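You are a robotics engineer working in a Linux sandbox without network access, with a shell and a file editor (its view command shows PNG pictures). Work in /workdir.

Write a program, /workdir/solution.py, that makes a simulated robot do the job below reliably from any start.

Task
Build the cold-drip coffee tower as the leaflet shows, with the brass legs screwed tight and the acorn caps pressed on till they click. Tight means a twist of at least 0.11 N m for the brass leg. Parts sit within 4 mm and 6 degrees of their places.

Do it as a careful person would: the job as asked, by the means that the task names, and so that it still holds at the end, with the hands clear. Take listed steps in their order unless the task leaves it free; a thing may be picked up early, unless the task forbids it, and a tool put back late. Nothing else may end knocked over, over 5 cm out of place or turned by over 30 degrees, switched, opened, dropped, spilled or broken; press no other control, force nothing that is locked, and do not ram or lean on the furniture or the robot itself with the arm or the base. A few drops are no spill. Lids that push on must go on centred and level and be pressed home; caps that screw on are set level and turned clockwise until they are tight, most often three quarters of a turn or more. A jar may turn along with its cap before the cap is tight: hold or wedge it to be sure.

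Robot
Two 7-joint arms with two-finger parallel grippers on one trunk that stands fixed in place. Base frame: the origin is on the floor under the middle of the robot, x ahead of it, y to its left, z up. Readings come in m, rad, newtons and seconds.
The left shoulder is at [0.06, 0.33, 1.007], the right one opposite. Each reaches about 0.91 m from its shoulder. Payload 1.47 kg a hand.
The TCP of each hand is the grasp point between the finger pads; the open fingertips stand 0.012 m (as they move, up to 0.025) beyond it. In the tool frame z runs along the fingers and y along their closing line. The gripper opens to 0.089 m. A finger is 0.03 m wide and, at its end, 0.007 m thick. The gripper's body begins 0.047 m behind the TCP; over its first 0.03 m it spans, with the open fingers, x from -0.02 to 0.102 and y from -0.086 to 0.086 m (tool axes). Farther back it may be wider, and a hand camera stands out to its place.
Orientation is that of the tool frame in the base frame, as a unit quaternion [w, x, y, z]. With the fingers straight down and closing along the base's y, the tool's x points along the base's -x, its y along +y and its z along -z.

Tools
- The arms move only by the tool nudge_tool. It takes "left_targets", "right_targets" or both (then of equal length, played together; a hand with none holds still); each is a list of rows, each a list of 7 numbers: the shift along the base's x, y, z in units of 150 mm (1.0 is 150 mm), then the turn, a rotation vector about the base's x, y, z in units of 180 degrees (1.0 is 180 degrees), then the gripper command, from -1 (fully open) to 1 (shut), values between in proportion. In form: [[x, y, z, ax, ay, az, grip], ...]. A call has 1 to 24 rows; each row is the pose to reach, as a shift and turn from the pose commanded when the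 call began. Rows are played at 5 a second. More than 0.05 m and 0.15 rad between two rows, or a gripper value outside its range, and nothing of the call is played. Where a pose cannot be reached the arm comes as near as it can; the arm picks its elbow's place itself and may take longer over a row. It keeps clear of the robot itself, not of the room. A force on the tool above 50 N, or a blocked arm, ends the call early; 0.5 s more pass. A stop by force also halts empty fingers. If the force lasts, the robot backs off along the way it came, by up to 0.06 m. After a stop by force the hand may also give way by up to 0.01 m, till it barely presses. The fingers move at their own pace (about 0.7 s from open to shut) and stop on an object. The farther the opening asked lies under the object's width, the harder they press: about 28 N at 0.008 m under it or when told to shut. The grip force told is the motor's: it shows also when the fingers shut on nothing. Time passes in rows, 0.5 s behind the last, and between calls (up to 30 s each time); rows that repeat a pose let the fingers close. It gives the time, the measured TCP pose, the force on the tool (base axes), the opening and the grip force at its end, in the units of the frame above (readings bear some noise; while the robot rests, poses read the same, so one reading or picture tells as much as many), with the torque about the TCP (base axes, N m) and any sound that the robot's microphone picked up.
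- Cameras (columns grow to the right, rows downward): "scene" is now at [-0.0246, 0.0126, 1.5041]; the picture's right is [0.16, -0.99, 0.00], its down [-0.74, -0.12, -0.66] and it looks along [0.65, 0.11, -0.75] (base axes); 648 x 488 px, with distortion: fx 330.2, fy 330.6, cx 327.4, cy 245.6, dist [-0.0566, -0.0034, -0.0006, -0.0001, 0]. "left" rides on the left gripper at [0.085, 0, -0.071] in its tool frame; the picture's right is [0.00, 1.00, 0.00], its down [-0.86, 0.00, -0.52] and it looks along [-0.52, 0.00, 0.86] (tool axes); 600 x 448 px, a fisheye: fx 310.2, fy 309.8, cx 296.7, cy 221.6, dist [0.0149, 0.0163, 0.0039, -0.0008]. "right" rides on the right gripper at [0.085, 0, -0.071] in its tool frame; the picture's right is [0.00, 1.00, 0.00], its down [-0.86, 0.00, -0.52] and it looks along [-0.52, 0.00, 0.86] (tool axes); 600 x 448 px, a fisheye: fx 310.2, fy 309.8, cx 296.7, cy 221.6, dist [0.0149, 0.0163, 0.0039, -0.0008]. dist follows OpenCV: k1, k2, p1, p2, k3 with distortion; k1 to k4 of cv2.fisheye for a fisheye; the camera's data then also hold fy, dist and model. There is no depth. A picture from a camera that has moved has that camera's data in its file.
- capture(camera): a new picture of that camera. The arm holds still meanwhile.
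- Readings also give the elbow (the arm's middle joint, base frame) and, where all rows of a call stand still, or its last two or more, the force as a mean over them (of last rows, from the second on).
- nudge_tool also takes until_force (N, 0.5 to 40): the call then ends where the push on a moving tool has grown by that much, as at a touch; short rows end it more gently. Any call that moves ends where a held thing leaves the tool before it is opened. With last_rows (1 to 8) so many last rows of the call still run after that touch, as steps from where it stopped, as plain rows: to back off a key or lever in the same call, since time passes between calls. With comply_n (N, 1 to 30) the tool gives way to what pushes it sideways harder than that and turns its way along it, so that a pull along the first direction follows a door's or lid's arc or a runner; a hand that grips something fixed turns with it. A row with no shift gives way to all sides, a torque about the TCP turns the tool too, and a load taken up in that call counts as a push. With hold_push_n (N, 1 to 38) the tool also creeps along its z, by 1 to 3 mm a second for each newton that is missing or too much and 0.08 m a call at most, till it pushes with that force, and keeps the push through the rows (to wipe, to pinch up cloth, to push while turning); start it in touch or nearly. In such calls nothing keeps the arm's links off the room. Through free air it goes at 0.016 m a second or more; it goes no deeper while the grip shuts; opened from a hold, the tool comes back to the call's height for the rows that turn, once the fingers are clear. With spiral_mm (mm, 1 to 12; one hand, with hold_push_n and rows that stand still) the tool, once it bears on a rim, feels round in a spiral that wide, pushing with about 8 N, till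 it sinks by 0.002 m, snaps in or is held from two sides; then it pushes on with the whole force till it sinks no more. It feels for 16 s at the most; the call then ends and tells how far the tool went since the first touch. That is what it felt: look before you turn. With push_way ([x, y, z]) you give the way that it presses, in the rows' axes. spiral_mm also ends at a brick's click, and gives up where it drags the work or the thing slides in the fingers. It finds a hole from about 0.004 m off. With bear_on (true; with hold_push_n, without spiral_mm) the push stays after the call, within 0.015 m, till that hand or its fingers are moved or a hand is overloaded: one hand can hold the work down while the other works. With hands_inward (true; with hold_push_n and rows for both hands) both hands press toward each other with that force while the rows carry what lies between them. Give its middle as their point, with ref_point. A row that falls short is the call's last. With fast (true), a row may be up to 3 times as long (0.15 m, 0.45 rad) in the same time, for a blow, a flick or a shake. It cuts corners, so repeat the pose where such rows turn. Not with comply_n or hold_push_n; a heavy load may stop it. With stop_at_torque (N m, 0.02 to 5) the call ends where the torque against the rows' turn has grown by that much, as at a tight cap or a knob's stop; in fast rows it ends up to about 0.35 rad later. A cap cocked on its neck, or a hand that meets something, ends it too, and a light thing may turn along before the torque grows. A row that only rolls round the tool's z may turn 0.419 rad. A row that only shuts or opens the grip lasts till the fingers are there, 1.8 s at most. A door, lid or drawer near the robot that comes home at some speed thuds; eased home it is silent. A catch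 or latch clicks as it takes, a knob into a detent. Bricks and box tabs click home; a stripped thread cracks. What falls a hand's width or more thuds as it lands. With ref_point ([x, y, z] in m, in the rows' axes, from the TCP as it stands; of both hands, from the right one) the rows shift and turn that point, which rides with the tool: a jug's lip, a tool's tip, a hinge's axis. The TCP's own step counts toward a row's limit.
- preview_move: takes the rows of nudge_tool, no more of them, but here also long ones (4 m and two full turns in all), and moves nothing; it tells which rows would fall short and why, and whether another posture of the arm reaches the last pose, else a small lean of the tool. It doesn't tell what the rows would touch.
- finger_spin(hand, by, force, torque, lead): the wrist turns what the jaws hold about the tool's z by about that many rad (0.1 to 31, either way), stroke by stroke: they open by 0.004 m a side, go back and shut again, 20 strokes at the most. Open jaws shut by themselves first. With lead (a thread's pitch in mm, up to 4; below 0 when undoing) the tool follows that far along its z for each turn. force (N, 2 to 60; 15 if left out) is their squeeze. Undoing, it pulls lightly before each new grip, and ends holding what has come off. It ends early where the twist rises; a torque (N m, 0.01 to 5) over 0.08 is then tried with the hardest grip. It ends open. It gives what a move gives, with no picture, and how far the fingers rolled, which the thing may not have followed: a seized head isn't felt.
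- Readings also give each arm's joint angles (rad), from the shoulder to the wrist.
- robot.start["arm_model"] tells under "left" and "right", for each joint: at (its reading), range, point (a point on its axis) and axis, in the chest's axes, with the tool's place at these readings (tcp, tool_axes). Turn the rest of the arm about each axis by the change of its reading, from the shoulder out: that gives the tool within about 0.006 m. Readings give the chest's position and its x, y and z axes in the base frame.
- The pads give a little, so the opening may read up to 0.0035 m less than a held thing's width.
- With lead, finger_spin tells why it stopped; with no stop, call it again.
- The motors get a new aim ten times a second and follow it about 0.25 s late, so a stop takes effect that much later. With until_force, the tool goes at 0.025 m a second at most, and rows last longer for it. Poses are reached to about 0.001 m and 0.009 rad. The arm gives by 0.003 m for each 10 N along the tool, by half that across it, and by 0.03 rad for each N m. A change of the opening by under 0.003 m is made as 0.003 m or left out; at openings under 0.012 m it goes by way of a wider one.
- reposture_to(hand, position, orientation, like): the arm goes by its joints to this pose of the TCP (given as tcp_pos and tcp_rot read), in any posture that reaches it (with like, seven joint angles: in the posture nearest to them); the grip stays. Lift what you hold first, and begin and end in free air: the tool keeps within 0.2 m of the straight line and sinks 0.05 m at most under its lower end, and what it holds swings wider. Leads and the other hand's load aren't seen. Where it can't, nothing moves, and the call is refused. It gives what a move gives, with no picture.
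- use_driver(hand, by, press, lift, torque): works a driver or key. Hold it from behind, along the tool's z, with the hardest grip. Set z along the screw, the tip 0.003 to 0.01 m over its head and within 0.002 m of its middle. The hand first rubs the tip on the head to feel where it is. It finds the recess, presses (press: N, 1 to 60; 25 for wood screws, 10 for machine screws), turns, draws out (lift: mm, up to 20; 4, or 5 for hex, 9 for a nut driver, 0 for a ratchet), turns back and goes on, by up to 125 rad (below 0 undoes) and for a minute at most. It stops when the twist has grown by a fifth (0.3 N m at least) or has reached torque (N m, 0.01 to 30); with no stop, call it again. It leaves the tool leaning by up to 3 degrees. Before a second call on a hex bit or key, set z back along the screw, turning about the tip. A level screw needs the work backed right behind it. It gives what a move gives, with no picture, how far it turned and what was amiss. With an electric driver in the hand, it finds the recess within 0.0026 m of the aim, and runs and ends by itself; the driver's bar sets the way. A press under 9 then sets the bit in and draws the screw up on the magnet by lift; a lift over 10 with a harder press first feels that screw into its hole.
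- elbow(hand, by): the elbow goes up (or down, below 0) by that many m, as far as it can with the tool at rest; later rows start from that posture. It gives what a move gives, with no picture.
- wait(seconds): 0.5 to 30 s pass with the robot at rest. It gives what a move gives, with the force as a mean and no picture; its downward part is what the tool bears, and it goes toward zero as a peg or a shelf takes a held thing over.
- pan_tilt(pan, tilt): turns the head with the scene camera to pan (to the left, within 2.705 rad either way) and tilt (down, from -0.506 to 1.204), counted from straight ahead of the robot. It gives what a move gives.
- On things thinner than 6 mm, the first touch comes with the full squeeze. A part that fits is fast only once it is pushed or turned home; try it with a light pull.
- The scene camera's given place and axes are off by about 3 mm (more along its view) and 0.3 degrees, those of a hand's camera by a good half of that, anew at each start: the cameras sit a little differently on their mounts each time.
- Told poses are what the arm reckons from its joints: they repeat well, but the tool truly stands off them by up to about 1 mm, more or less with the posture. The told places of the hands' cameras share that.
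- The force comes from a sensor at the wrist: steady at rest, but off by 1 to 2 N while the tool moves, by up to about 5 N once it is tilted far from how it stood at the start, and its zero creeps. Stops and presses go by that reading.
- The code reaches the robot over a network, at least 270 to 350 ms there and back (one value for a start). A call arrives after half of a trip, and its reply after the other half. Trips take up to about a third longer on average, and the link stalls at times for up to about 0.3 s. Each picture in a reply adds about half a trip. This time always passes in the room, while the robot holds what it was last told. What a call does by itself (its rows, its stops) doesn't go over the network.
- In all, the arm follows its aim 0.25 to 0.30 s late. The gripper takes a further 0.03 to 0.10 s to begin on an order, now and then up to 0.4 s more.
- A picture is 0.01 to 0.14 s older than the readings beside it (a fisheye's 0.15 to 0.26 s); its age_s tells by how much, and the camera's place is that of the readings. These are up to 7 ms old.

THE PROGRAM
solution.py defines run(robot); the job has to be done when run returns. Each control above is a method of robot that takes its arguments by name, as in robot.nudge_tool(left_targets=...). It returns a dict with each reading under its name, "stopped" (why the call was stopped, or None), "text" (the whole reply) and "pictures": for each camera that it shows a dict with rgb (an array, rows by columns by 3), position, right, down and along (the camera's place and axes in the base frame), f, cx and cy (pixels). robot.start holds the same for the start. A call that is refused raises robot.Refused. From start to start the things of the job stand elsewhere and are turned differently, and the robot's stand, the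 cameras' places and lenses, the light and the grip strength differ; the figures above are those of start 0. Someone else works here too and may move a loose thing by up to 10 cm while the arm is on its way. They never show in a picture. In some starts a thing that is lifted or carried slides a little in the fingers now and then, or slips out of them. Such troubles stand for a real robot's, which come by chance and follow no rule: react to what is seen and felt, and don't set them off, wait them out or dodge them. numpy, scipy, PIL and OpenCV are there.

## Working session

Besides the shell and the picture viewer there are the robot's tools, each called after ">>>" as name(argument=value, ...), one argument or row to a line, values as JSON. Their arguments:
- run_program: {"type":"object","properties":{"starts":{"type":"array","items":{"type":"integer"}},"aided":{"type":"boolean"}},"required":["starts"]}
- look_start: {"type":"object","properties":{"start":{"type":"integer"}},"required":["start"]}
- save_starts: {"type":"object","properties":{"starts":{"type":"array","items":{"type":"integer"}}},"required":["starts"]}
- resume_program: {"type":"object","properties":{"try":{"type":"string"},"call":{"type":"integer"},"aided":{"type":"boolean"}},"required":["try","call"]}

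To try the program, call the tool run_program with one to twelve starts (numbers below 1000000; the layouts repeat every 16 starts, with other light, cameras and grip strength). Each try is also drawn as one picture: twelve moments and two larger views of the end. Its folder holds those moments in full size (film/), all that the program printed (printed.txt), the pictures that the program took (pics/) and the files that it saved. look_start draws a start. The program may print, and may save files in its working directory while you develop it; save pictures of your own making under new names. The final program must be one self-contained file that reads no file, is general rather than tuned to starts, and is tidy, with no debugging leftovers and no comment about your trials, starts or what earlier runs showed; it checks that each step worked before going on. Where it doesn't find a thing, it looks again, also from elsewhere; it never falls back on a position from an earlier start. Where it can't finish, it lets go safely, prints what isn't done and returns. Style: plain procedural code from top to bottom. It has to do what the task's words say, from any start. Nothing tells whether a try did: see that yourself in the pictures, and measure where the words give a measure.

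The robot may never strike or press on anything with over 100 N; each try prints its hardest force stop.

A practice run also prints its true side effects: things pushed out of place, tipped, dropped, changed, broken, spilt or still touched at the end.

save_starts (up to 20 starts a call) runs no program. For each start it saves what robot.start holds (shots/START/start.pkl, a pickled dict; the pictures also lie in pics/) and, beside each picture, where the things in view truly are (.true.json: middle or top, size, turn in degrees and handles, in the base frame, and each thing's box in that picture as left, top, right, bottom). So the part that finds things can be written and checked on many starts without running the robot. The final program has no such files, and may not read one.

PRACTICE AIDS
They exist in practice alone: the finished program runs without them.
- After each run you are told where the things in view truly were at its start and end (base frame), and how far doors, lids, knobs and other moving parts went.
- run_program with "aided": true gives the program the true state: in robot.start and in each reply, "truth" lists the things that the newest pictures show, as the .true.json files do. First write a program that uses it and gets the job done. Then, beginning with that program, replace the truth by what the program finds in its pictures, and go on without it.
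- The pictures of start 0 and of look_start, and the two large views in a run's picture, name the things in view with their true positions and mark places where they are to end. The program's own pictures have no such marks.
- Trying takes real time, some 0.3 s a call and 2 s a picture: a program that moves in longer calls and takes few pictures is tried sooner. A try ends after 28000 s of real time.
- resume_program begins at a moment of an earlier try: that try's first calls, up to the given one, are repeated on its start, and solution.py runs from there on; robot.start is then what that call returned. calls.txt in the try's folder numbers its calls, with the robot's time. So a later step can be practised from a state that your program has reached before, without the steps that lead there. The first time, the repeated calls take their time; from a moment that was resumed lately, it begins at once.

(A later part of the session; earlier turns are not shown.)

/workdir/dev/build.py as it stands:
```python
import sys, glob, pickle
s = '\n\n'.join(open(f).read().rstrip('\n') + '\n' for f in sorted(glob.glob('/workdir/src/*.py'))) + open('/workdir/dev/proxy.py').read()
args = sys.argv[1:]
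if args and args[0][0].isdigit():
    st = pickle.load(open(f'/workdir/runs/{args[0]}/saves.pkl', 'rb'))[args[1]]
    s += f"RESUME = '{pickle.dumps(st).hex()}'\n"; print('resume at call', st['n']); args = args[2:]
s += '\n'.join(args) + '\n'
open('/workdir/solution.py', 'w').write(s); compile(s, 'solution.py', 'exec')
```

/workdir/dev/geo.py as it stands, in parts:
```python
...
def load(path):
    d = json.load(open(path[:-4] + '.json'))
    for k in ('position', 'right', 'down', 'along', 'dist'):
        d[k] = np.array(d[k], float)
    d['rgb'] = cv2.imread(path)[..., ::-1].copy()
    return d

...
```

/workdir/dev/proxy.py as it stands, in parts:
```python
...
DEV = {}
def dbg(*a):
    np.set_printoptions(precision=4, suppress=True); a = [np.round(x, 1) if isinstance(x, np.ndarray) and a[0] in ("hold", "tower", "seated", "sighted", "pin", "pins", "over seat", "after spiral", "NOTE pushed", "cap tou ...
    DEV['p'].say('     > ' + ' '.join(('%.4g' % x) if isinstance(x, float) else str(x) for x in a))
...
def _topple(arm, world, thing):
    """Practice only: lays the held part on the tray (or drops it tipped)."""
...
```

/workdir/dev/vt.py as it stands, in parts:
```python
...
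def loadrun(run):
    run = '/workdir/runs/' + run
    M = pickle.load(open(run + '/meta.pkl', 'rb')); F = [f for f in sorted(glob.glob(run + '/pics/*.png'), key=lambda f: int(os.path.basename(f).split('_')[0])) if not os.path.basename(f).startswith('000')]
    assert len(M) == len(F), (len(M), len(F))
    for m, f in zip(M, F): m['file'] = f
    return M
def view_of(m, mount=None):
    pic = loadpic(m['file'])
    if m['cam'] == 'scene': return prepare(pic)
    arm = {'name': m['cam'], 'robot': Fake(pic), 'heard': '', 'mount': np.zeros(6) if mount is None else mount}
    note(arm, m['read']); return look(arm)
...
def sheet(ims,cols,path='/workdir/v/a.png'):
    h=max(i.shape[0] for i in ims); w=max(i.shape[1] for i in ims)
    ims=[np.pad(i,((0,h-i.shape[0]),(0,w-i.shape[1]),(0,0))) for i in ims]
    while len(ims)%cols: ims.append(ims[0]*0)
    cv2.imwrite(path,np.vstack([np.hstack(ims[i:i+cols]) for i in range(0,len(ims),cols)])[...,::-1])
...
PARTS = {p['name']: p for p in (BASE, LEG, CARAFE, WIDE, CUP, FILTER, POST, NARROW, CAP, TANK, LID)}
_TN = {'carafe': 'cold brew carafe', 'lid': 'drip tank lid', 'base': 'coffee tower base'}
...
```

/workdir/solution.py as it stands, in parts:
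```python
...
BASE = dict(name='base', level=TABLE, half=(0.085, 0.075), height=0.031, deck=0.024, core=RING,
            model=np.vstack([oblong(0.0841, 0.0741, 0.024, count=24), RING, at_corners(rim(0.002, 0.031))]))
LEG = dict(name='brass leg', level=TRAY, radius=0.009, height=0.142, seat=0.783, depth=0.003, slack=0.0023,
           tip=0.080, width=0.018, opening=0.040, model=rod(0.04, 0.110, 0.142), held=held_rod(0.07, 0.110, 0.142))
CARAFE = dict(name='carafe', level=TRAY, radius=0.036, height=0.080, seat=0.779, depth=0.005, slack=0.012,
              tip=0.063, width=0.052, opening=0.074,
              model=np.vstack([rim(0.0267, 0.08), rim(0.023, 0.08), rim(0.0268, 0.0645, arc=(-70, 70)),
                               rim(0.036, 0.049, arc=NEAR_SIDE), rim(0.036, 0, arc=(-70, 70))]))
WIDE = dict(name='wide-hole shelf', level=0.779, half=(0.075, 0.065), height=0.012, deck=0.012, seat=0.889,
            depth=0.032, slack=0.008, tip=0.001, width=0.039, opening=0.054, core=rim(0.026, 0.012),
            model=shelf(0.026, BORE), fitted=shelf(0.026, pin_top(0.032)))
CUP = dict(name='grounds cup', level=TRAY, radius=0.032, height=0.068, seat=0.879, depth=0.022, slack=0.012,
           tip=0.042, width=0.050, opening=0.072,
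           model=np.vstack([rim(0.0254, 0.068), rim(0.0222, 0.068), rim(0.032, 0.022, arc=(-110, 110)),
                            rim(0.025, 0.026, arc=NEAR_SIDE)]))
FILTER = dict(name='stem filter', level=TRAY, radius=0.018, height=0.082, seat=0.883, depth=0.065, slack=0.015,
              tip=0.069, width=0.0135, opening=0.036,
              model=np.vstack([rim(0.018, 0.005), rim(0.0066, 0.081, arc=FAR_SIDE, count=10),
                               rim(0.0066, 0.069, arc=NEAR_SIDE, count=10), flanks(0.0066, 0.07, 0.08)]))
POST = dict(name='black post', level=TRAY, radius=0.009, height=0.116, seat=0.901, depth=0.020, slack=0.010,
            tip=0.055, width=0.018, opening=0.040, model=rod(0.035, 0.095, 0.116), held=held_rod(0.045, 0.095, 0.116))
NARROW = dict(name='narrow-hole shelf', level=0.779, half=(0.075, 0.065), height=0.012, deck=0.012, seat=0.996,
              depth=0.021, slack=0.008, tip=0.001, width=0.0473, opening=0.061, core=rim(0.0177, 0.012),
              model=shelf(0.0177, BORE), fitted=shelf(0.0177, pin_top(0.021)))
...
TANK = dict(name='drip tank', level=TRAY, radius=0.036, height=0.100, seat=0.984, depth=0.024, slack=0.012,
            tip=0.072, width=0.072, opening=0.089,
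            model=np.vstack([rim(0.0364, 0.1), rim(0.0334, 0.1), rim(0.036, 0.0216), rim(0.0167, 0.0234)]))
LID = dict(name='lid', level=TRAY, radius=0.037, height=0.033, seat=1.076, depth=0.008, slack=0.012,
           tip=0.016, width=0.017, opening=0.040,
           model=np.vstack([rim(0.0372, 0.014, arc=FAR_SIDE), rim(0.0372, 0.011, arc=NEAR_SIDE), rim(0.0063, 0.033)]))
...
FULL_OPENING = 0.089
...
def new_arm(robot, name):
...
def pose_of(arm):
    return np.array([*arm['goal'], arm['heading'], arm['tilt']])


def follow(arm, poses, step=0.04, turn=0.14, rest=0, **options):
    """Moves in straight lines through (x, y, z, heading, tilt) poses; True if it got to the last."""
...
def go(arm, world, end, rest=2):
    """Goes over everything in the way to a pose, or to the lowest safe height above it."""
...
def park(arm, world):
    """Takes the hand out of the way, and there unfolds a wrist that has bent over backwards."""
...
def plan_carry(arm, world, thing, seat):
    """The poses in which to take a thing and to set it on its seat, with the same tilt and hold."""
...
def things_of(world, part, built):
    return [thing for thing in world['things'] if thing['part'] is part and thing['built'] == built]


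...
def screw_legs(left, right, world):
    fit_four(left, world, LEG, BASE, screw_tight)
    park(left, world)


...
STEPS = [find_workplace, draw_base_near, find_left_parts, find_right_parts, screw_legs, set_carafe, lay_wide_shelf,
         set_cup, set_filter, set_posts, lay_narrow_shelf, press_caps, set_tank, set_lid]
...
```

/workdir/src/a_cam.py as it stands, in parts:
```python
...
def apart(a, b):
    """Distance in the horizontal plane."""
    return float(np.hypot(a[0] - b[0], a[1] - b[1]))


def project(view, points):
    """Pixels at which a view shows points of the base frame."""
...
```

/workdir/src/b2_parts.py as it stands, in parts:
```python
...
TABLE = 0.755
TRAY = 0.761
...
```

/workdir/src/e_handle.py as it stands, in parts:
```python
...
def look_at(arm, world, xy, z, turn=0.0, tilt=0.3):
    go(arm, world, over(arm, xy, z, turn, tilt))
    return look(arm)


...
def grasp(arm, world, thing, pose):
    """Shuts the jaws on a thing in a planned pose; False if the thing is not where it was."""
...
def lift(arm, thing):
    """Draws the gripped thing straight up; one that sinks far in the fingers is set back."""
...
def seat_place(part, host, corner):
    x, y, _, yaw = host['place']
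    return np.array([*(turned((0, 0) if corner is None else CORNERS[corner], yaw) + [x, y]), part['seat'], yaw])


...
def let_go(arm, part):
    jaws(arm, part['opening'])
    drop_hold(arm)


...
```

```bash
cd /workdir; python3 - <<'E'
exec(open('dev/vt.py').read())
M=loadrun('034_start77')
seen=set()
for m in M:
    for t in m['truth']:
        if t['tilt']>20 and t['name'] not in seen: seen.add(t['name']); print(m['n'],t)
print([t for t in M[5]['truth'] if 'shelf' in t['name'] or 'base' in t['name']][:1])
E
sed -n 75,406p src/e_handle.py | grep -n "dbg\|DEV" ; nproc
```

```text
125 {'name': 'brass leg', 'centre': [0.671, 0.257, 0.774], 'size': [0.018, 0.018, 0.142], 'yaw': 167.0, 'tilt': 81, 'foot_top_z': [0.752, 0.796]}
[{'name': 'coffee tower base', 'centre': [0.565, 0.179, 0.77], 'size': [0.17, 0.15, 0.031], 'yaw': -147.0, 'tilt': 0, 'foot_top_z': [0.755, 0.786]}]
54:    dbg('hold', part['name'], (kept - arm['hold']) * 1000, merit(kept), (slid - arm['hold']) * 1000, merit(slid),
58:    if has_slid: dbg('NOTE slid', apart(pixel(slid), pixel(kept)))
71:        dbg('NOTE set back')
115:    dbg('tower', part['name'], (place - host['place']) * 1000, score, TRUTH(host['part'], place))
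174:    dbg('over seat', (arm['position'] - home[:3]) * 1000)
177:        dbg('NOTE pushed', (arm['position'] - home[:3]) * 1000)
181:        dbg('after spiral', (arm['position'] - home[:3]) * 1000)
211:    dbg('NOTE aside', pose, thing['stock'], crowding(points, pose, columns), len(poses))
245:    dbg('NOTE lying', way, [round(cost(way), 3) for way in ways])
272:    dbg('seated', part['name'], (place - seat) * 1000, score, TRUTH(part, place))
275:        dbg('NOTE resighted', (place - seat) * 1000)
289:        if set_down(arm, world, seat, pose[3]) and not DEV['refuse'](part):
291:        dbg('NOTE not home')
314:            if DEV['topple'](arm, world, thing): continue
320:            dbg('SLIPPED')
2
```

```bash
cd /workdir; cat >> dev/proxy.py <<'E'
def _drop(arm, world, thing, put, frac):
    """Practice only: lets go of the held part at a fraction of its way."""
    part, real = thing['part'], globals()['travel']
    def fake(arm, poses, rest=0, **o):
        globals()['travel'] = real
        k = int(len(poses) * frac)
        follow(arm, poses[:k + 1])
        arm['opening'] = min(FULL_OPENING, part['width'] + 0.008)
        here = pose_of(arm); nxt = poses[min(k + 1, len(poses) - 1)]
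        follow(arm, [here + 0.3 * (nxt - here)], step=0.003, turn=0.02, rest=2)
        dbg('NOTE dropped', part['name'], frac, arm['position'])
        raise Slipped
    globals()['travel'] = fake
    go(arm, world, put + [0, 0, part['depth'] + 0.012, 0, 0])
def _hook(arm, world, thing, put):
    todo = DEV.get('DROP', {}).get(thing['part']['name'])
    if todo:
        frac = todo.pop(0)
        if frac is not None: _drop(arm, world, thing, put, frac)
    return _topple(arm, world, thing)
DEV['topple'] = _hook
E
sed -i "s/DEV\['topple'\](arm, world, thing): continue/DEV['topple'](arm, world, thing, put): continue/" src/e_handle.py dev/final.py
cat > dev/collect.py <<'E'
def _run(robot):
    left, right = new_arm(robot, 'left'), new_arm(robot, 'right')
    world = {'things': [], 'fixtures': [], 'trays': []}
    rng = np.random.default_rng(int(robot.start['left_tcp_pos'][0] * 1e4 + robot.start['pictures']['scene']['rgb'].sum()))
    for step in STEPS[:4]: step(left, right, world)
    base = things_of(world, BASE, True)[0]
    records = []
    def trial(arm, thing, corner=None):
        part = thing['part']
        try:
            arm['opening'] = part['opening']
            take, put = plan_carry(arm, world, thing, seat_place(part, base, corner))
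            if not grasp(arm, world, thing, take): return
            lift(arm, thing)
            _drop(arm, world, thing, put, rng.uniform(0, 0.6))
        except Slipped:
            let_go(arm, part)
        except Unfinished as e:
            print(e); return
        around = np.array([*arm['position'][:2], *thing['stock'][2:]])
        thing['place'] = around
        first = len(robot.meta)
        for x, y in ((-0.03, 0), (-0.09, 0.08), (-0.09, -0.08), (0.04, 0)):
            look_at(arm, world, around[:2] + [x, y], 1.0)
        w = {**world, 'things': [{**t, 'part': t['part']['name']} for t in world['things']]}
        records.append(dict(part=part['name'], first=first, around=around, mount=arm['mount'].copy(), stock=thing['stock'], world=_pk.dumps(w),
                            index=[t is thing for t in world['things']].index(True)))
        _pk.dump(records, open('records.pkl', 'wb'))
        world['things'] = [t for t in world['things'] if t is not thing]
    if rng.random() < 0.45:
        for i, leg in enumerate(things_of(world, LEG, False)): trial(left, leg, i)
        park(left, world)
    else:
        screw_legs(left, right, world)
    for part in (WIDE, NARROW): trial(left, things_of(world, part, False)[0])
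    park(left, world)
    for i, post in enumerate(things_of(world, POST, False)[:3]): trial(right, post, i)
    for part in (CARAFE, CUP, FILTER, TANK, LID): trial(right, things_of(world, part, False)[0])
    print(len(records), 'records')
E
python3 dev/build.py "$(cat dev/collect.py)"; tail -3 solution.py
```

```text
    for i, post in enumerate(things_of(world, POST, False)[:3]): trial(right, post, i)
    for part in (CARAFE, CUP, FILTER, TANK, LID): trial(right, things_of(world, part, False)[0])
    print(len(records), 'records')
```

>>> run_program(
  starts=[0,1,2,3,4,5,6,12],
  aided=true,
)

```text
start 0: the program ran to its end; ended at 581 s after 318 calls; force stops 0; side effects: none; picture: runs/037_start0/film.png
truly, at the start (base frame, m): coffee tower base middle [0.63, 0.106, 0.77], turned -114.0 degrees; wide-hole shelf middle [0.526, 0.47, 0.785], turned -100.0 degrees; narrow-hole shelf middle [0.688, 0.442, 0.785], turned -100.0 degrees; black post middle [0.459, -0.145, 0.819], turned -76.0 degrees; black post middle [0.537, -0.125, 0.819], turned -76.0 degrees; black post middle [0.614, -0.106, 0.819], turned -76.0 degrees; black post middle [0.692, -0.086, 0.819], turned -76.0 degrees; cold brew carafe middle [0.508, -0.316, 0.801], turned -76.0 degrees; grounds cup middle [0.617, -0.299, 0.795], turned -76.0 degrees; stem filter middle [0.592, -0.227, 0.802], turned 55.0 degrees; drip tank middle [0.73, -0.257, 0.811], turned -76.0 degrees; drip tank lid middle [0.669, -0.168, 0.777], turned -76.0 degrees; brass leg middle [0.466, 0.343, 0.832], turned -100.0 degrees; brass leg middle [0.544, 0.329, 0.832], turned -100.0 degrees; brass leg middle [0.623, 0.315, 0.832], turned -100.0 degrees; brass leg middle [0.702, 0.302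, 0.832], turned -100.0 degrees
truly, at the end (base frame, m): coffee tower base middle [0.503, 0.091, 0.77], turned -112.0 degrees; wide-hole shelf middle [0.521, 0.353, 0.799], turned 177.0 degrees; narrow-hole shelf middle [0.677, 0.404, 0.793], turned -115.0 degrees; black post middle [0.491, -0.062, 0.813], turned -87.0 degrees; black post middle [0.536, -0.125, 0.819], turned -90.0 degrees; black post middle [0.614, -0.106, 0.819], turned -76.0 degrees; black post middle [0.538, 0.001, 0.837], turned -71.0 degrees; cold brew carafe middle [0.522, -0.253, 0.801], turned -75.0 degrees; grounds cup middle [0.622, -0.277, 0.791], turned 160.0 degrees; stem filter middle [0.585, -0.2, 0.802], turned 44.0 degrees; drip tank middle [0.742, -0.2, 0.801], turned -115.0 degrees; drip tank lid middle [0.669, -0.168, 0.777], turned -76.0 degrees; brass leg middle [0.491, 0.286, 0.826], turned -123.0 degrees; brass leg middle [0.528, 0.288, 0.789], turned -138.0 degrees; brass leg middle [0.597, 0.234, 0.826], turned -121.0 degrees; brass leg middle [0.677, 0.287, 0.832], turned -113.0 degrees
12 records

start 1: the program ran to its end; ended at 156 s after 56 calls; force stops 0; side effects: none; picture: runs/037_start1/film.png
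truly, at the start (base frame, m): coffee tower base middle [0.716, 0.062, 0.77], turned 80.0 degrees; wide-hole shelf middle [0.613, 0.387, 0.785], turned -82.0 degrees; narrow-hole shelf middle [0.776, 0.408, 0.785], turned -82.0 degrees; black post middle [0.56, -0.18, 0.819], turned -81.0 degrees; black post middle [0.639, -0.168, 0.819], turned -81.0 degrees; black post middle [0.718, -0.156, 0.819], turned -81.0 degrees; black post middle [0.797, -0.144, 0.819], turned -81.0 degrees; cold brew carafe middle [0.591, -0.355, 0.801], turned -81.0 degrees; grounds cup middle [0.702, -0.349, 0.795], turned -81.0 degrees; stem filter middle [0.691, -0.257, 0.802], turned -101.0 degrees; drip tank middle [0.818, -0.318, 0.811], turned -81.0 degrees; drip tank lid middle [0.767, -0.224, 0.777], turned -81.0 degrees; brass leg middle [0.594, 0.247, 0.832], turned -82.0 degrees; brass leg middle [0.673, 0.257, 0.832], turned -82.0 degrees; brass leg middle [0.752, 0.268, 0.832], turned -82.0 degrees; brass leg middle [0.832, 0.278, 0.832], turned -82.0 degrees
truly, at the end (base frame, m): coffee tower base middle [0.596, 0.039, 0.77], turned 78.0 degrees; wide-hole shelf middle [0.613, 0.387, 0.785], turned -82.0 degrees; narrow-hole shelf middle [0.776, 0.408, 0.785], turned -82.0 degrees; black post middle [0.56, -0.18, 0.819], turned -81.0 degrees; black post middle [0.639, -0.168, 0.819], turned -81.0 degrees; black post middle [0.718, -0.156, 0.819], turned -81.0 degrees; black post middle [0.797, -0.144, 0.819], turned -81.0 degrees; cold brew carafe middle [0.591, -0.355, 0.801], turned -81.0 degrees; grounds cup middle [0.702, -0.349, 0.795], turned -81.0 degrees; stem filter middle [0.691, -0.257, 0.802], turned -101.0 degrees; drip tank middle [0.818, -0.318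, 0.811], turned -81.0 degrees; drip tank lid middle [0.767, -0.224, 0.777], turned -81.0 degrees; brass leg middle [0.594, 0.247, 0.832], turned -82.0 degrees; brass leg middle [0.673, 0.257, 0.832], turned -82.0 degrees; brass leg middle [0.752, 0.268, 0.832], turned -82.0 degrees; brass leg middle [0.832, 0.278, 0.832], turned -82.0 degrees
KeyError: 'step'

start 2: the program ran to its end; ended at 649 s after 334 calls; force stops 0; side effects: none; picture: runs/037_start2/film.png
truly, at the start (base frame, m): coffee tower base middle [0.702, 0.135, 0.77], turned 109.0 degrees; wide-hole shelf middle [0.552, 0.441, 0.785], turned -83.0 degrees; narrow-hole shelf middle [0.715, 0.462, 0.785], turned -83.0 degrees; black post middle [0.529, -0.04, 0.819], turned -92.0 degrees; black post middle [0.609, -0.042, 0.819], turned -92.0 degrees; black post middle [0.689, -0.044, 0.819], turned -92.0 degrees; black post middle [0.769, -0.047, 0.819], turned -92.0 degrees; cold brew carafe middle [0.528, -0.218, 0.801], turned -92.0 degrees; grounds cup middle [0.638, -0.231, 0.795], turned -92.0 degrees; stem filter middle [0.586, -0.143, 0.802], turned -92.0 degrees; drip tank middle [0.758, -0.222, 0.811], turned -92.0 degrees; drip tank lid middle [0.725, -0.12, 0.777], turned -92.0 degrees; brass leg middle [0.532, 0.301, 0.832], turned -83.0 degrees; brass leg middle [0.611, 0.311, 0.832], turned -83.0 degrees; brass leg middle [0.691, 0.322, 0.832], turned -83.0 degrees; brass leg middle [0.77, 0.332, 0.832], turned -83.0 degrees
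truly, at the end (base frame, m): coffee tower base middle [0.555, 0.123, 0.77], turned 113.0 degrees; wide-hole shelf middle [0.523, 0.262, 0.795], turned -171.0 degrees; narrow-hole shelf middle [0.674, 0.367, 0.787], turned -107.0 degrees; black post middle [0.529, -0.04, 0.819], turned -92.0 degrees; black post middle [0.606, -0.096, 0.784], turned -3.0 degrees; black post middle [0.711, 0.049, 0.764], turned 2.0 degrees; black post middle [0.741, -0.037, 0.819], turned -83.0 degrees; cold brew carafe middle [0.522, -0.141, 0.801], turned -84.0 degrees; grounds cup middle [0.584, -0.139, 0.811], turned -109.0 degrees; stem filter middle [0.596, -0.168, 0.802], turned -89.0 degrees; drip tank middle [0.672, 0.042, 0.796], turned -43.0 degrees; drip tank lid middle [0.675, -0.107, 0.778], turned -39.0 degrees; brass leg middle [0.612, 0.238, 0.764], turned 87.0 degrees; brass leg middle [0.578, 0.195, 0.854], turned -81.0 degrees; brass leg middle [0.659, 0.283, 0.832], turned -77.0 degrees; brass leg middle [0.739, 0.28, 0.832], turned -70.0 degrees
13 records

start 3: the program ran to its end; ended at 159 s after 57 calls; force stops 0; side effects: none; picture: runs/037_start3/film.png
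truly, at the start (base frame, m): coffee tower base middle [0.658, 0.083, 0.77], turned -6.0 degrees; wide-hole shelf middle [0.531, 0.413, 0.785], turned -87.0 degrees; narrow-hole shelf middle [0.695, 0.422, 0.785], turned -87.0 degrees; black post middle [0.479, -0.117, 0.819], turned -83.0 degrees; black post middle [0.559, -0.108, 0.819], turned -83.0 degrees; black post middle [0.638, -0.098, 0.819], turned -83.0 degrees; black post middle [0.718, -0.088, 0.819], turned -83.0 degrees; cold brew carafe middle [0.506, -0.293, 0.801], turned -83.0 degrees; grounds cup middle [0.617, -0.29, 0.795], turned -83.0 degrees; stem filter middle [0.552, -0.211, 0.802], turned -83.0 degrees; drip tank middle [0.734, -0.262, 0.811], turned -83.0 degrees; drip tank lid middle [0.685, -0.166, 0.777], turned -83.0 degrees; brass leg middle [0.501, 0.275, 0.832], turned -87.0 degrees; brass leg middle [0.58, 0.28, 0.832], turned -87.0 degrees; brass leg middle [0.66, 0.284, 0.832], turned -87.0 degrees; brass leg middle [0.74, 0.289, 0.832], turned -87.0 degrees
truly, at the end (base frame, m): coffee tower base middle [0.549, 0.073, 0.77], turned -4.0 degrees; wide-hole shelf middle [0.531, 0.413, 0.785], turned -87.0 degrees; narrow-hole shelf middle [0.695, 0.422, 0.785], turned -87.0 degrees; black post middle [0.479, -0.117, 0.819], turned -83.0 degrees; black post middle [0.559, -0.108, 0.819], turned -83.0 degrees; black post middle [0.638, -0.098, 0.819], turned -83.0 degrees; black post middle [0.718, -0.088, 0.819], turned -83.0 degrees; cold brew carafe middle [0.506, -0.293, 0.801], turned -83.0 degrees; grounds cup middle [0.617, -0.29, 0.795], turned -83.0 degrees; stem filter middle [0.552, -0.211, 0.802], turned -83.0 degrees; drip tank middle [0.734, -0.262, 0.811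], turned -83.0 degrees; drip tank lid middle [0.685, -0.166, 0.777], turned -83.0 degrees; brass leg middle [0.501, 0.275, 0.832], turned -87.0 degrees; brass leg middle [0.58, 0.28, 0.832], turned -87.0 degrees; brass leg middle [0.66, 0.284, 0.832], turned -87.0 degrees; brass leg middle [0.74, 0.289, 0.832], turned -87.0 degrees
KeyError: 'step'

start 4: the program ran to its end; ended at 156 s after 56 calls; force stops 0; side effects: none; picture: runs/037_start4/film.png
truly, at the start (base frame, m): coffee tower base middle [0.702, 0.07, 0.77], turned 11.0 degrees; wide-hole shelf middle [0.611, 0.45, 0.785], turned -92.0 degrees; narrow-hole shelf middle [0.775, 0.443, 0.785], turned -92.0 degrees; black post middle [0.574, -0.12, 0.819], turned -86.0 degrees; black post middle [0.654, -0.114, 0.819], turned -86.0 degrees; black post middle [0.734, -0.108, 0.819], turned -86.0 degrees; black post middle [0.814, -0.103, 0.819], turned -86.0 degrees; cold brew carafe middle [0.592, -0.297, 0.801], turned -86.0 degrees; grounds cup middle [0.702, -0.299, 0.795], turned -86.0 degrees; stem filter middle [0.641, -0.217, 0.802], turned -86.0 degrees; drip tank middle [0.821, -0.278, 0.811], turned -86.0 degrees; drip tank lid middle [0.777, -0.18, 0.777], turned -86.0 degrees; brass leg middle [0.567, 0.316, 0.832], turned -92.0 degrees; brass leg middle [0.647, 0.312, 0.832], turned -92.0 degrees; brass leg middle [0.727, 0.309, 0.832], turned -92.0 degrees; brass leg middle [0.807, 0.306, 0.832], turned -92.0 degrees
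truly, at the end (base frame, m): coffee tower base middle [0.593, 0.051, 0.77], turned 11.0 degrees; wide-hole shelf middle [0.611, 0.45, 0.785], turned -92.0 degrees; narrow-hole shelf middle [0.775, 0.443, 0.785], turned -92.0 degrees; black post middle [0.574, -0.12, 0.819], turned -86.0 degrees; black post middle [0.654, -0.114, 0.819], turned -86.0 degrees; black post middle [0.734, -0.108, 0.819], turned -86.0 degrees; black post middle [0.814, -0.103, 0.819], turned -86.0 degrees; cold brew carafe middle [0.592, -0.297, 0.801], turned -86.0 degrees; grounds cup middle [0.702, -0.299, 0.795], turned -86.0 degrees; stem filter middle [0.641, -0.217, 0.802], turned -86.0 degrees; drip tank middle [0.821, -0.278, 0.811], turned -86.0 degrees; drip tank lid middle [0.777, -0.18, 0.777], turned -86.0 degrees; brass leg middle [0.567, 0.316, 0.832], turned -92.0 degrees; brass leg middle [0.647, 0.312, 0.832], turned -92.0 degrees; brass leg middle [0.727, 0.309, 0.832], turned -92.0 degrees; brass leg middle [0.807, 0.306, 0.832], turned -92.0 degrees
KeyError: 'step'

start 5: the program ran to its end; ended at 587 s after 301 calls; force stops 0; side effects: none; picture: runs/037_start5/film.png
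truly, at the start (base frame, m): coffee tower base middle [0.633, 0.114, 0.77], turned -146.0 degrees; wide-hole shelf middle [0.525, 0.456, 0.785], turned -89.0 degrees; narrow-hole shelf middle [0.689, 0.459, 0.785], turned -89.0 degrees; black post middle [0.469, -0.092, 0.819], turned -84.0 degrees; black post middle [0.549, -0.083, 0.819], turned -84.0 degrees; black post middle [0.628, -0.074, 0.819], turned -84.0 degrees; black post middle [0.708, -0.065, 0.819], turned -84.0 degrees; cold brew carafe middle [0.493, -0.268, 0.801], turned -84.0 degrees; grounds cup middle [0.604, -0.266, 0.795], turned -84.0 degrees; stem filter middle [0.54, -0.186, 0.802], turned -84.0 degrees; drip tank middle [0.722, -0.24, 0.811], turned -84.0 degrees; drip tank lid middle [0.674, -0.144, 0.777], turned -84.0 degrees; brass leg middle [0.49, 0.32, 0.832], turned -89.0 degrees; brass leg middle [0.57, 0.321, 0.832], turned -89.0 degrees; brass leg middle [0.65, 0.323, 0.832], turned -89.0 degrees; brass leg middle [0.73, 0.324, 0.832], turned -89.0 degrees
truly, at the end (base frame, m): coffee tower base middle [0.525, 0.117, 0.77], turned -146.0 degrees; wide-hole shelf middle [0.516, 0.338, 0.796], turned -118.0 degrees; narrow-hole shelf middle [0.658, 0.435, 0.785], turned -78.0 degrees; black post middle [0.469, -0.092, 0.819], turned -84.0 degrees; black post middle [0.548, -0.148, 0.77], turned 37.0 degrees; black post middle [0.607, -0.055, 0.819], turned -79.0 degrees; black post middle [0.677, -0.019, 0.813], turned -75.0 degrees; cold brew carafe middle [0.507, -0.176, 0.81], turned -57.0 degrees; grounds cup middle [0.592, -0.102, 0.799], turned -70.0 degrees; stem filter middle [0.551, -0.209, 0.802], turned -74.0 degrees; drip tank middle [0.736, -0.156,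 0.797], turned 2.0 degrees; drip tank lid middle [0.671, -0.139, 0.777], turned -83.0 degrees; brass leg middle [0.487, 0.258, 0.832], turned -64.0 degrees; brass leg middle [0.577, 0.223, 0.783], turned -120.0 degrees; brass leg middle [0.688, 0.131, 0.764], turned 82.0 degrees; brass leg middle [0.687, 0.253, 0.826], turned -94.0 degrees
11 records

start 6: the program ran to its end; ended at 647 s after 352 calls; force stops 0; side effects: dripper leg2 on the floor; picture: runs/037_start6/film.png
truly, at the start (base frame, m): coffee tower base middle [0.662, 0.001, 0.77], turned 127.0 degrees; wide-hole shelf middle [0.492, 0.349, 0.785], turned -90.0 degrees; narrow-hole shelf middle [0.656, 0.35, 0.785], turned -90.0 degrees; black post middle [0.479, -0.214, 0.819], turned -88.0 degrees; black post middle [0.559, -0.211, 0.819], turned -88.0 degrees; black post middle [0.638, -0.207, 0.819], turned -88.0 degrees; black post middle [0.718, -0.204, 0.819], turned -88.0 degrees; cold brew carafe middle [0.491, -0.392, 0.801], turned -88.0 degrees; grounds cup middle [0.602, -0.397, 0.795], turned -88.0 degrees; stem filter middle [0.543, -0.313, 0.802], turned -88.0 degrees; drip tank middle [0.721, -0.379, 0.811], turned -88.0 degrees; drip tank lid middle [0.68, -0.28, 0.777], turned -88.0 degrees; brass leg middle [0.454, 0.212, 0.832], turned -90.0 degrees; brass leg middle [0.534, 0.213, 0.832], turned -90.0 degrees; brass leg middle [0.614, 0.213, 0.832], turned -90.0 degrees; brass leg middle [0.694, 0.214, 0.832], turned -90.0 degrees
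truly, at the end (base frame, m): coffee tower base middle [0.512, -0.009, 0.77], turned 131.0 degrees; wide-hole shelf middle [0.488, 0.32, 0.785], turned -104.0 degrees; narrow-hole shelf middle [0.568, 0.126, 0.782], turned -62.0 degrees; black post middle [0.506, -0.11, 0.837], turned -89.0 degrees; black post middle [0.384, -0.067, 0.764], turned -54.0 degrees; black post middle [0.638, -0.207, 0.819], turned -88.0 degrees; black post middle [0.651, -0.111, 0.813], turned -88.0 degrees; cold brew carafe middle [0.466, -0.345, 0.796], turned 2.0 degrees; grounds cup middle [0.599, -0.404, 0.791], turned 139.0 degrees; stem filter middle [0.536, -0.284, 0.802], turned -65.0 degrees; drip tank middle [0.594, -0.157, 0.805], turned -62.0 degrees; drip tank lid middle [0.508, -0.006, 0.795], turned -9.0 degrees; brass leg middle [0.448, 0.065, 0.764], turned -50.0 degrees; brass leg middle [0.309, 0.024, 0.009], turned 73.0 degrees; brass leg middle [0.656, 0.04, 0.764], turned -165.0 degrees; brass leg middle [0.593, 0.128, 0.764], turned -70.0 degrees
14 records

start 12: the program ran to its end; ended at 153 s after 55 calls; force stops 0; side effects: none; picture: runs/037_start12/film.png
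truly, at the start (base frame, m): coffee tower base middle [0.628, -0.018, 0.77], turned -163.0 degrees; wide-hole shelf middle [0.518, 0.331, 0.785], turned -86.0 degrees; narrow-hole shelf middle [0.682, 0.341, 0.785], turned -86.0 degrees; black post middle [0.479, -0.18, 0.819], turned -92.0 degrees; black post middle [0.559, -0.182, 0.819], turned -92.0 degrees; black post middle [0.639, -0.184, 0.819], turned -92.0 degrees; black post middle [0.719, -0.186, 0.819], turned -92.0 degrees; cold brew carafe middle [0.479, -0.358, 0.801], turned -92.0 degrees; grounds cup middle [0.589, -0.371, 0.795], turned -92.0 degrees; stem filter middle [0.536, -0.283, 0.802], turned -92.0 degrees; drip tank middle [0.709, -0.361, 0.811], turned -92.0 degrees; drip tank lid middle [0.675, -0.259, 0.777], turned -92.0 degrees; brass leg middle [0.489, 0.193, 0.832], turned -86.0 degrees; brass leg middle [0.569, 0.198, 0.832], turned -86.0 degrees; brass leg middle [0.649, 0.203, 0.832], turned -86.0 degrees; brass leg middle [0.729, 0.208, 0.832], turned -86.0 degrees
truly, at the end (base frame, m): coffee tower base middle [0.538, 0.004, 0.77], turned -165.0 degrees; wide-hole shelf middle [0.518, 0.331, 0.785], turned -86.0 degrees; narrow-hole shelf middle [0.682, 0.341, 0.785], turned -86.0 degrees; black post middle [0.479, -0.18, 0.819], turned -92.0 degrees; black post middle [0.559, -0.182, 0.819], turned -92.0 degrees; black post middle [0.639, -0.184, 0.819], turned -92.0 degrees; black post middle [0.719, -0.186, 0.819], turned -92.0 degrees; cold brew carafe middle [0.479, -0.358, 0.801], turned -92.0 degrees; grounds cup middle [0.589, -0.371, 0.795], turned -92.0 degrees; stem filter middle [0.536, -0.283, 0.802], turned -92.0 degrees; drip tank middle [0.709,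 -0.361, 0.811], turned -92.0 degrees; drip tank lid middle [0.675, -0.259, 0.777], turned -92.0 degrees; brass leg middle [0.489, 0.193, 0.832], turned -86.0 degrees; brass leg middle [0.569, 0.198, 0.832], turned -86.0 degrees; brass leg middle [0.649, 0.203, 0.832], turned -86.0 degrees; brass leg middle [0.729, 0.208, 0.832], turned -86.0 degrees
KeyError: 'step'
```

```bash
cd /workdir; sed -i "s/^    records = \[\]/    records = []; DEV.update(step=0, arms=(left, right))/; s/if rng.random() < 0.45:/if False:/" dev/collect.py; python3 dev/build.py "$(cat dev/collect.py)"
```

```text
(no output)
```

>>> run_program(
  starts=[1,3,4,12],
  aided=true,
)

```text
start 1: the program ran to its end; ended at 1060 s after 375 calls; force stops 0; side effects: none; picture: runs/038_start1/film.png
truly, at the start (base frame, m): coffee tower base middle [0.716, 0.062, 0.77], turned 80.0 degrees; wide-hole shelf middle [0.613, 0.387, 0.785], turned -82.0 degrees; narrow-hole shelf middle [0.776, 0.408, 0.785], turned -82.0 degrees; black post middle [0.56, -0.18, 0.819], turned -81.0 degrees; black post middle [0.639, -0.168, 0.819], turned -81.0 degrees; black post middle [0.718, -0.156, 0.819], turned -81.0 degrees; black post middle [0.797, -0.144, 0.819], turned -81.0 degrees; cold brew carafe middle [0.591, -0.355, 0.801], turned -81.0 degrees; grounds cup middle [0.702, -0.349, 0.795], turned -81.0 degrees; stem filter middle [0.691, -0.257, 0.802], turned -101.0 degrees; drip tank middle [0.818, -0.318, 0.811], turned -81.0 degrees; drip tank lid middle [0.767, -0.224, 0.777], turned -81.0 degrees; brass leg middle [0.594, 0.247, 0.832], turned -82.0 degrees; brass leg middle [0.673, 0.257, 0.832], turned -82.0 degrees; brass leg middle [0.752, 0.268, 0.832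], turned -82.0 degrees; brass leg middle [0.832, 0.278, 0.832], turned -82.0 degrees
truly, at the end (base frame, m): coffee tower base middle [0.597, 0.04, 0.77], turned 78.0 degrees; wide-hole shelf middle [0.604, 0.201, 0.793], turned -96.0 degrees; narrow-hole shelf middle [0.764, 0.381, 0.785], turned -83.0 degrees; black post middle [0.577, -0.257, 0.77], turned -172.0 degrees; black post middle [0.506, -0.072, 0.764], turned -75.0 degrees; black post middle [0.765, -0.143, 0.78], turned -169.0 degrees; black post middle [0.797, -0.144, 0.819], turned -81.0 degrees; cold brew carafe middle [0.602, -0.169, 0.817], turned -38.0 degrees; grounds cup middle [0.667, -0.22, 0.795], turned -21.0 degrees; stem filter middle [0.72, -0.169, 0.793], turned -140.0 degrees; drip tank middle [0.818, -0.317, 0.811], turned -81.0 degrees; drip tank lid middle [0.767, -0.225, 0.777], turned -82.0 degrees; brass leg middle [0.632, -0.026, 0.85], turned -104.0 degrees; brass leg middle [0.656, 0.087, 0.85], turned -96.0 degrees; brass leg middle [0.538, -0.006, 0.85], turned -111.0 degrees; brass leg middle [0.563, 0.107, 0.85], turned -100.0 degrees
9 records

start 3: the program ran to its end; ended at 1079 s after 376 calls; force stops 0; side effects: none; picture: runs/038_start3/film.png
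truly, at the start (base frame, m): coffee tower base middle [0.658, 0.083, 0.77], turned -6.0 degrees; wide-hole shelf middle [0.531, 0.413, 0.785], turned -87.0 degrees; narrow-hole shelf middle [0.695, 0.422, 0.785], turned -87.0 degrees; black post middle [0.479, -0.117, 0.819], turned -83.0 degrees; black post middle [0.559, -0.108, 0.819], turned -83.0 degrees; black post middle [0.638, -0.098, 0.819], turned -83.0 degrees; black post middle [0.718, -0.088, 0.819], turned -83.0 degrees; cold brew carafe middle [0.506, -0.293, 0.801], turned -83.0 degrees; grounds cup middle [0.617, -0.29, 0.795], turned -83.0 degrees; stem filter middle [0.552, -0.211, 0.802], turned -83.0 degrees; drip tank middle [0.734, -0.262, 0.811], turned -83.0 degrees; drip tank lid middle [0.685, -0.166, 0.777], turned -83.0 degrees; brass leg middle [0.501, 0.275, 0.832], turned -87.0 degrees; brass leg middle [0.58, 0.28, 0.832], turned -87.0 degrees; brass leg middle [0.66, 0.284, 0.832], turned -87.0 degrees; brass leg middle [0.74, 0.289, 0.832], turned -87.0 degrees
truly, at the end (base frame, m): coffee tower base middle [0.549, 0.072, 0.77], turned -6.0 degrees; wide-hole shelf middle [0.536, 0.226, 0.794], turned -145.0 degrees; narrow-hole shelf middle [0.687, 0.387, 0.785], turned -91.0 degrees; black post middle [0.455, -0.045, 0.764], turned -70.0 degrees; black post middle [0.544, -0.02, 0.764], turned -109.0 degrees; black post middle [0.638, -0.098, 0.819], turned -97.0 degrees; black post middle [0.718, -0.088, 0.819], turned -83.0 degrees; cold brew carafe middle [0.515, -0.11, 0.818], turned -83.0 degrees; grounds cup middle [0.599, -0.082, 0.804], turned -58.0 degrees; stem filter middle [0.576, -0.021, 0.78], turned -47.0 degrees; drip tank middle [0.72, -0.012, 0.79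], turned -38.0 degrees; drip tank lid middle [0.667, -0.141, 0.787], turned -101.0 degrees; brass leg middle [0.602, 0.019, 0.85], turned -107.0 degrees; brass leg middle [0.611, 0.114, 0.85], turned -101.0 degrees; brass leg middle [0.486, 0.03, 0.85], turned -114.0 degrees; brass leg middle [0.496, 0.126, 0.85], turned -105.0 degrees
10 records

start 4: the program ran to its end; ended at 1109 s after 383 calls; force stops 0; side effects: none; picture: runs/038_start4/film.png
truly, at the start (base frame, m): coffee tower base middle [0.702, 0.07, 0.77], turned 11.0 degrees; wide-hole shelf middle [0.611, 0.45, 0.785], turned -92.0 degrees; narrow-hole shelf middle [0.775, 0.443, 0.785], turned -92.0 degrees; black post middle [0.574, -0.12, 0.819], turned -86.0 degrees; black post middle [0.654, -0.114, 0.819], turned -86.0 degrees; black post middle [0.734, -0.108, 0.819], turned -86.0 degrees; black post middle [0.814, -0.103, 0.819], turned -86.0 degrees; cold brew carafe middle [0.592, -0.297, 0.801], turned -86.0 degrees; grounds cup middle [0.702, -0.299, 0.795], turned -86.0 degrees; stem filter middle [0.641, -0.217, 0.802], turned -86.0 degrees; drip tank middle [0.821, -0.278, 0.811], turned -86.0 degrees; drip tank lid middle [0.777, -0.18, 0.777], turned -86.0 degrees; brass leg middle [0.567, 0.316, 0.832], turned -92.0 degrees; brass leg middle [0.647, 0.312, 0.832], turned -92.0 degrees; brass leg middle [0.727, 0.309, 0.832], turned -92.0 degrees; brass leg middle [0.807, 0.306, 0.832], turned -92.0 degrees
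truly, at the end (base frame, m): coffee tower base middle [0.592, 0.052, 0.77], turned 11.0 degrees; wide-hole shelf middle [0.597, 0.216, 0.78], turned -141.0 degrees; narrow-hole shelf middle [0.751, 0.381, 0.789], turned -105.0 degrees; black post middle [0.594, -0.19, 0.77], turned 30.0 degrees; black post middle [0.574, 0.052, 0.793], turned 14.0 degrees; black post middle [0.734, -0.108, 0.819], turned -86.0 degrees; black post middle [0.727, 0.003, 0.813], turned -87.0 degrees; cold brew carafe middle [0.604, -0.06, 0.805], turned -72.0 degrees; grounds cup middle [0.626, -0.152, 0.798], turned -55.0 degrees; stem filter middle [0.624, -0.155, 0.809], turned -76.0 degrees; drip tank middle [0.747, -0.221, 0.796], turned -146.0 degrees; drip tank lid middle [0.778, -0.151, 0.777], turned -83.0 degrees; brass leg middle [0.659, 0.016, 0.85], turned -112.0 degrees; brass leg middle [0.64, 0.11, 0.85], turned -106.0 degrees; brass leg middle [0.545, -0.007, 0.85], turned -119.0 degrees; brass leg middle [0.526, 0.087, 0.85], turned -128.0 degrees
9 records

start 12: the program ran to its end; ended at 1057 s after 368 calls; force stops 0; side effects: dripper carafe on the floor; picture: runs/038_start12/film.png
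truly, at the start (base frame, m): coffee tower base middle [0.628, -0.018, 0.77], turned -163.0 degrees; wide-hole shelf middle [0.518, 0.331, 0.785], turned -86.0 degrees; narrow-hole shelf middle [0.682, 0.341, 0.785], turned -86.0 degrees; black post middle [0.479, -0.18, 0.819], turned -92.0 degrees; black post middle [0.559, -0.182, 0.819], turned -92.0 degrees; black post middle [0.639, -0.184, 0.819], turned -92.0 degrees; black post middle [0.719, -0.186, 0.819], turned -92.0 degrees; cold brew carafe middle [0.479, -0.358, 0.801], turned -92.0 degrees; grounds cup middle [0.589, -0.371, 0.795], turned -92.0 degrees; stem filter middle [0.536, -0.283, 0.802], turned -92.0 degrees; drip tank middle [0.709, -0.361, 0.811], turned -92.0 degrees; drip tank lid middle [0.675, -0.259, 0.777], turned -92.0 degrees; brass leg middle [0.489, 0.193, 0.832], turned -86.0 degrees; brass leg middle [0.569, 0.198, 0.832], turned -86.0 degrees; brass leg middle [0.649, 0.203, 0.832], turned -86.0 degrees; brass leg middle [0.729, 0.208, 0.832], turned -86.0 degrees
truly, at the end (base frame, m): coffee tower base middle [0.538, 0.004, 0.77], turned -164.0 degrees; wide-hole shelf middle [0.525, 0.155, 0.794], turned -35.0 degrees; narrow-hole shelf middle [0.656, 0.126, 0.788], turned -39.0 degrees; black post middle [0.479, -0.18, 0.819], turned -92.0 degrees; black post middle [0.556, 0.015, 0.792], turned -50.0 degrees; black post middle [0.611, -0.091, 0.778], turned 6.0 degrees; black post middle [0.65, -0.06, 0.813], turned -88.0 degrees; cold brew carafe middle [0.051, -0.362, 0.04], turned -115.0 degrees; grounds cup middle [0.588, -0.386, 0.795], turned -90.0 degrees; stem filter middle [0.645, -0.131, 0.771], turned 97.0 degrees; drip tank middle [0.708, -0.361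, 0.811], turned -92.0 degrees; drip tank lid middle [0.665, -0.232, 0.777], turned -90.0 degrees; brass leg middle [0.607, -0.026, 0.85], turned -99.0 degrees; brass leg middle [0.495, -0.058, 0.85], turned -112.0 degrees; brass leg middle [0.58, 0.066, 0.85], turned -100.0 degrees; brass leg middle [0.469, 0.034, 0.85], turned -111.0 degrees
10 records
```

```bash
cd /workdir; cat > dev/drops.py <<'E'
exec(open('/workdir/dev/vt.py').read())
RUNS = ['037_start0', '037_start2', '037_start5', '037_start6', '038_start1', '038_start3', '038_start4', '038_start12']
def cases():
    for run in RUNS:
        M = loadrun(run)
        for k, r in enumerate(pickle.load(open(f'/workdir/runs/{run}/records.pkl', 'rb'))):
            part = PARTS[r['part']]; ms = M[r['first']:r['first'] + 4]
            name = _TN.get(r['part'], r['part'])
            before = [t['centre'] for m in M[:r['first'] - 1] for t in m['truth'] if t['name'] == name]
            T = {tuple(t['centre']): t for m in ms for t in m['truth'] if t['name'] == name}
            new = [t for t in T.values() if min(np.linalg.norm(np.array(t['centre']) - b) for b in before) > 0.002] or list(T.values())
            t = min(new, key=lambda t: apart(t['centre'], r['around'])) if new else None
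            w = pickle.loads(r['world'])
            for th in w['things']: th['part'] = PARTS[th['part']]
            yield dict(id=f'{run[2]}{run[9:]}.{k}', part=part, ms=ms, truth=t, all=list(T.values()), world=w, thing=w['things'][r['index']], **{k: r[k] for k in ('around', 'mount')})
E
python3 - <<'E'
exec(open('/workdir/dev/drops.py').read())
C=list(cases())
for p in PARTS.values():
    cs=[c for c in C if c['part'] is p]
    if cs: print(p['name'], '; '.join(f"{c['id']} " + (f"t{c['truth']['tilt']} z{c['truth']['centre'][2]} d{apart(c['truth']['centre'],c['around'])*100:.0f}" if c['truth'] else 'None') for c in cs))
E
```

```text
brass leg 70.0 t0 z0.832 d1; 70.1 t90 z0.8 d6; 70.2 t0 z0.826 d1; 70.3 t0 z0.826 d1; 72.0 t90 z0.764 d10; 72.1 t0 z0.854 d1; 72.2 t0 z0.832 d1; 72.3 t0 z0.832 d1; 75.0 t90 z0.8 d6; 75.1 t0 z0.832 d1; 75.2 t90 z0.764 d14; 75.3 t0 z0.826 d1; 76.0 t90 z0.009 d17; 76.1 t0 z0.826 d1; 76.2 t72 z0.792 d8; 76.3 t0 z0.826 d1
carafe 72.9 t0 z0.801 d1; 75.8 t19 z0.81 d6; 76.9 t90 z0.797 d8; 81.5 t0 z0.831 d1; 83.5 t35 z0.819 d2; 84.5 t22 z0.805 d3; 812.5 t0 z0.04 d45
wide-hole shelf 70.4 t31 z0.8 d4; 72.4 t9 z0.796 d5; 75.4 t14 z0.796 d6; 76.4 t0 z0.785 d5; 81.0 t7 z0.793 d5; 83.0 t5 z0.794 d5; 84.0 t3 z0.78 d5; 812.0 t6 z0.794 d4
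grounds cup 70.9 t99 z0.791 d5; 72.10 t26 z0.812 d7; 75.9 t50 z0.799 d3; 76.10 t99 z0.791 d10; 81.6 t0 z0.795 d1; 83.6 t6 z0.805 d3; 84.6 t92 z0.792 d6; 812.6 t0 z0.795 d2
stem filter 70.10 t0 z0.802 d1; 76.11 t0 z0.802 d1; 81.7 t65 z0.793 d5; 83.7 t77 z0.78 d3; 84.7 t10 z0.809 d1; 812.7 t104 z0.771 d11
black post 70.6 t0 z0.819 d1; 70.7 t0 z0.837 d1; 70.8 t0 z0.813 d1; 72.6 t90 z0.764 d6; 72.7 t0 z0.819 d1; 72.8 t115 z0.788 d7; 75.5 t0 z0.813 d1; 75.6 t90 z0.77 d10; 75.7 t0 z0.819 d1; 76.6 t90 z0.764 d12; 76.7 t0 z0.837 d1; 76.8 t0 z0.813 d1; 81.2 t90 z0.77 d11; 81.3 t90 z0.764 d9; 81.4 t90 z0.78 d7; 83.2 t0 z0.819 d1; 83.3 t84 z0.79 d4; 83.4 t0 z0.813 d1; 84.2 t0 z0.813 d1; 84.3 t0 z0.837 d1; 84.4 t90 z0.77 d11; 812.2 t0 z0.813 d1; 812.3 t86 z0.792 d8; 812.4 t74 z0.779 d5
narrow-hole shelf 70.5 t8 z0.793 d4; 72.5 t8 z0.787 d2; 76.5 t4 z0.782 d3; 81.1 t0 z0.785 d5; 83.1 t0 z0.785 d4; 84.1 t8 z0.789 d4; 812.1 t21 z0.788 d6
drip tank 70.11 t80 z0.801 d6; 72.11 t76 z0.795 d6; 75.10 t90 z0.797 d6; 76.12 t0 z0.805 d1; 81.8 t0 z0.811 d1; 83.8 t90 z0.791 d11; 84.8 t90 z0.796 d6; 812.8 t0 z0.811 d0
lid 72.12 t148 z0.778 d10; 76.13 t0 z0.795 d11; 83.9 t21 z0.787 d3; 812.9 t0 z0.777 d1
```

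```bash
cd /workdir; cat > /tmp/t7.py <<'E'
exec(open('/workdir/dev/drops.py').read())
ims=[]
for c in cases():
    t=c['truth']
    if not t or t['centre'][2]<0.5: continue
    nominal = t['tilt']<2 and min(abs(t['foot_top_z'][0]-z) for z in (TABLE,TRAY,0.779))<0.002
    flat = abs(t['tilt']-90)<2 and 'side' in c['part'] and min(abs(t['centre'][2]-c['part']['axis']-z) for z in (TABLE,TRAY))<0.002
    if nominal or flat: continue
    v=view_of(c['ms'][0],c['mount']); p=project(v,np.array(t['centre']))
    im=cv2.warpAffine(v['rgb'],np.array([[1,0,120-p[0]],[0,1,120-p[1]]]),(240,240))
    cv2.putText(im,f"{c['id']} {c['part']['name'].split()[-1]} t{t['tilt']}",(3,16),0,0.55,(255,255,0),2); ims.append(im)
print(len(ims)); sheet(ims,8)
E
python3 /tmp/t7.py
```

```text
39
```

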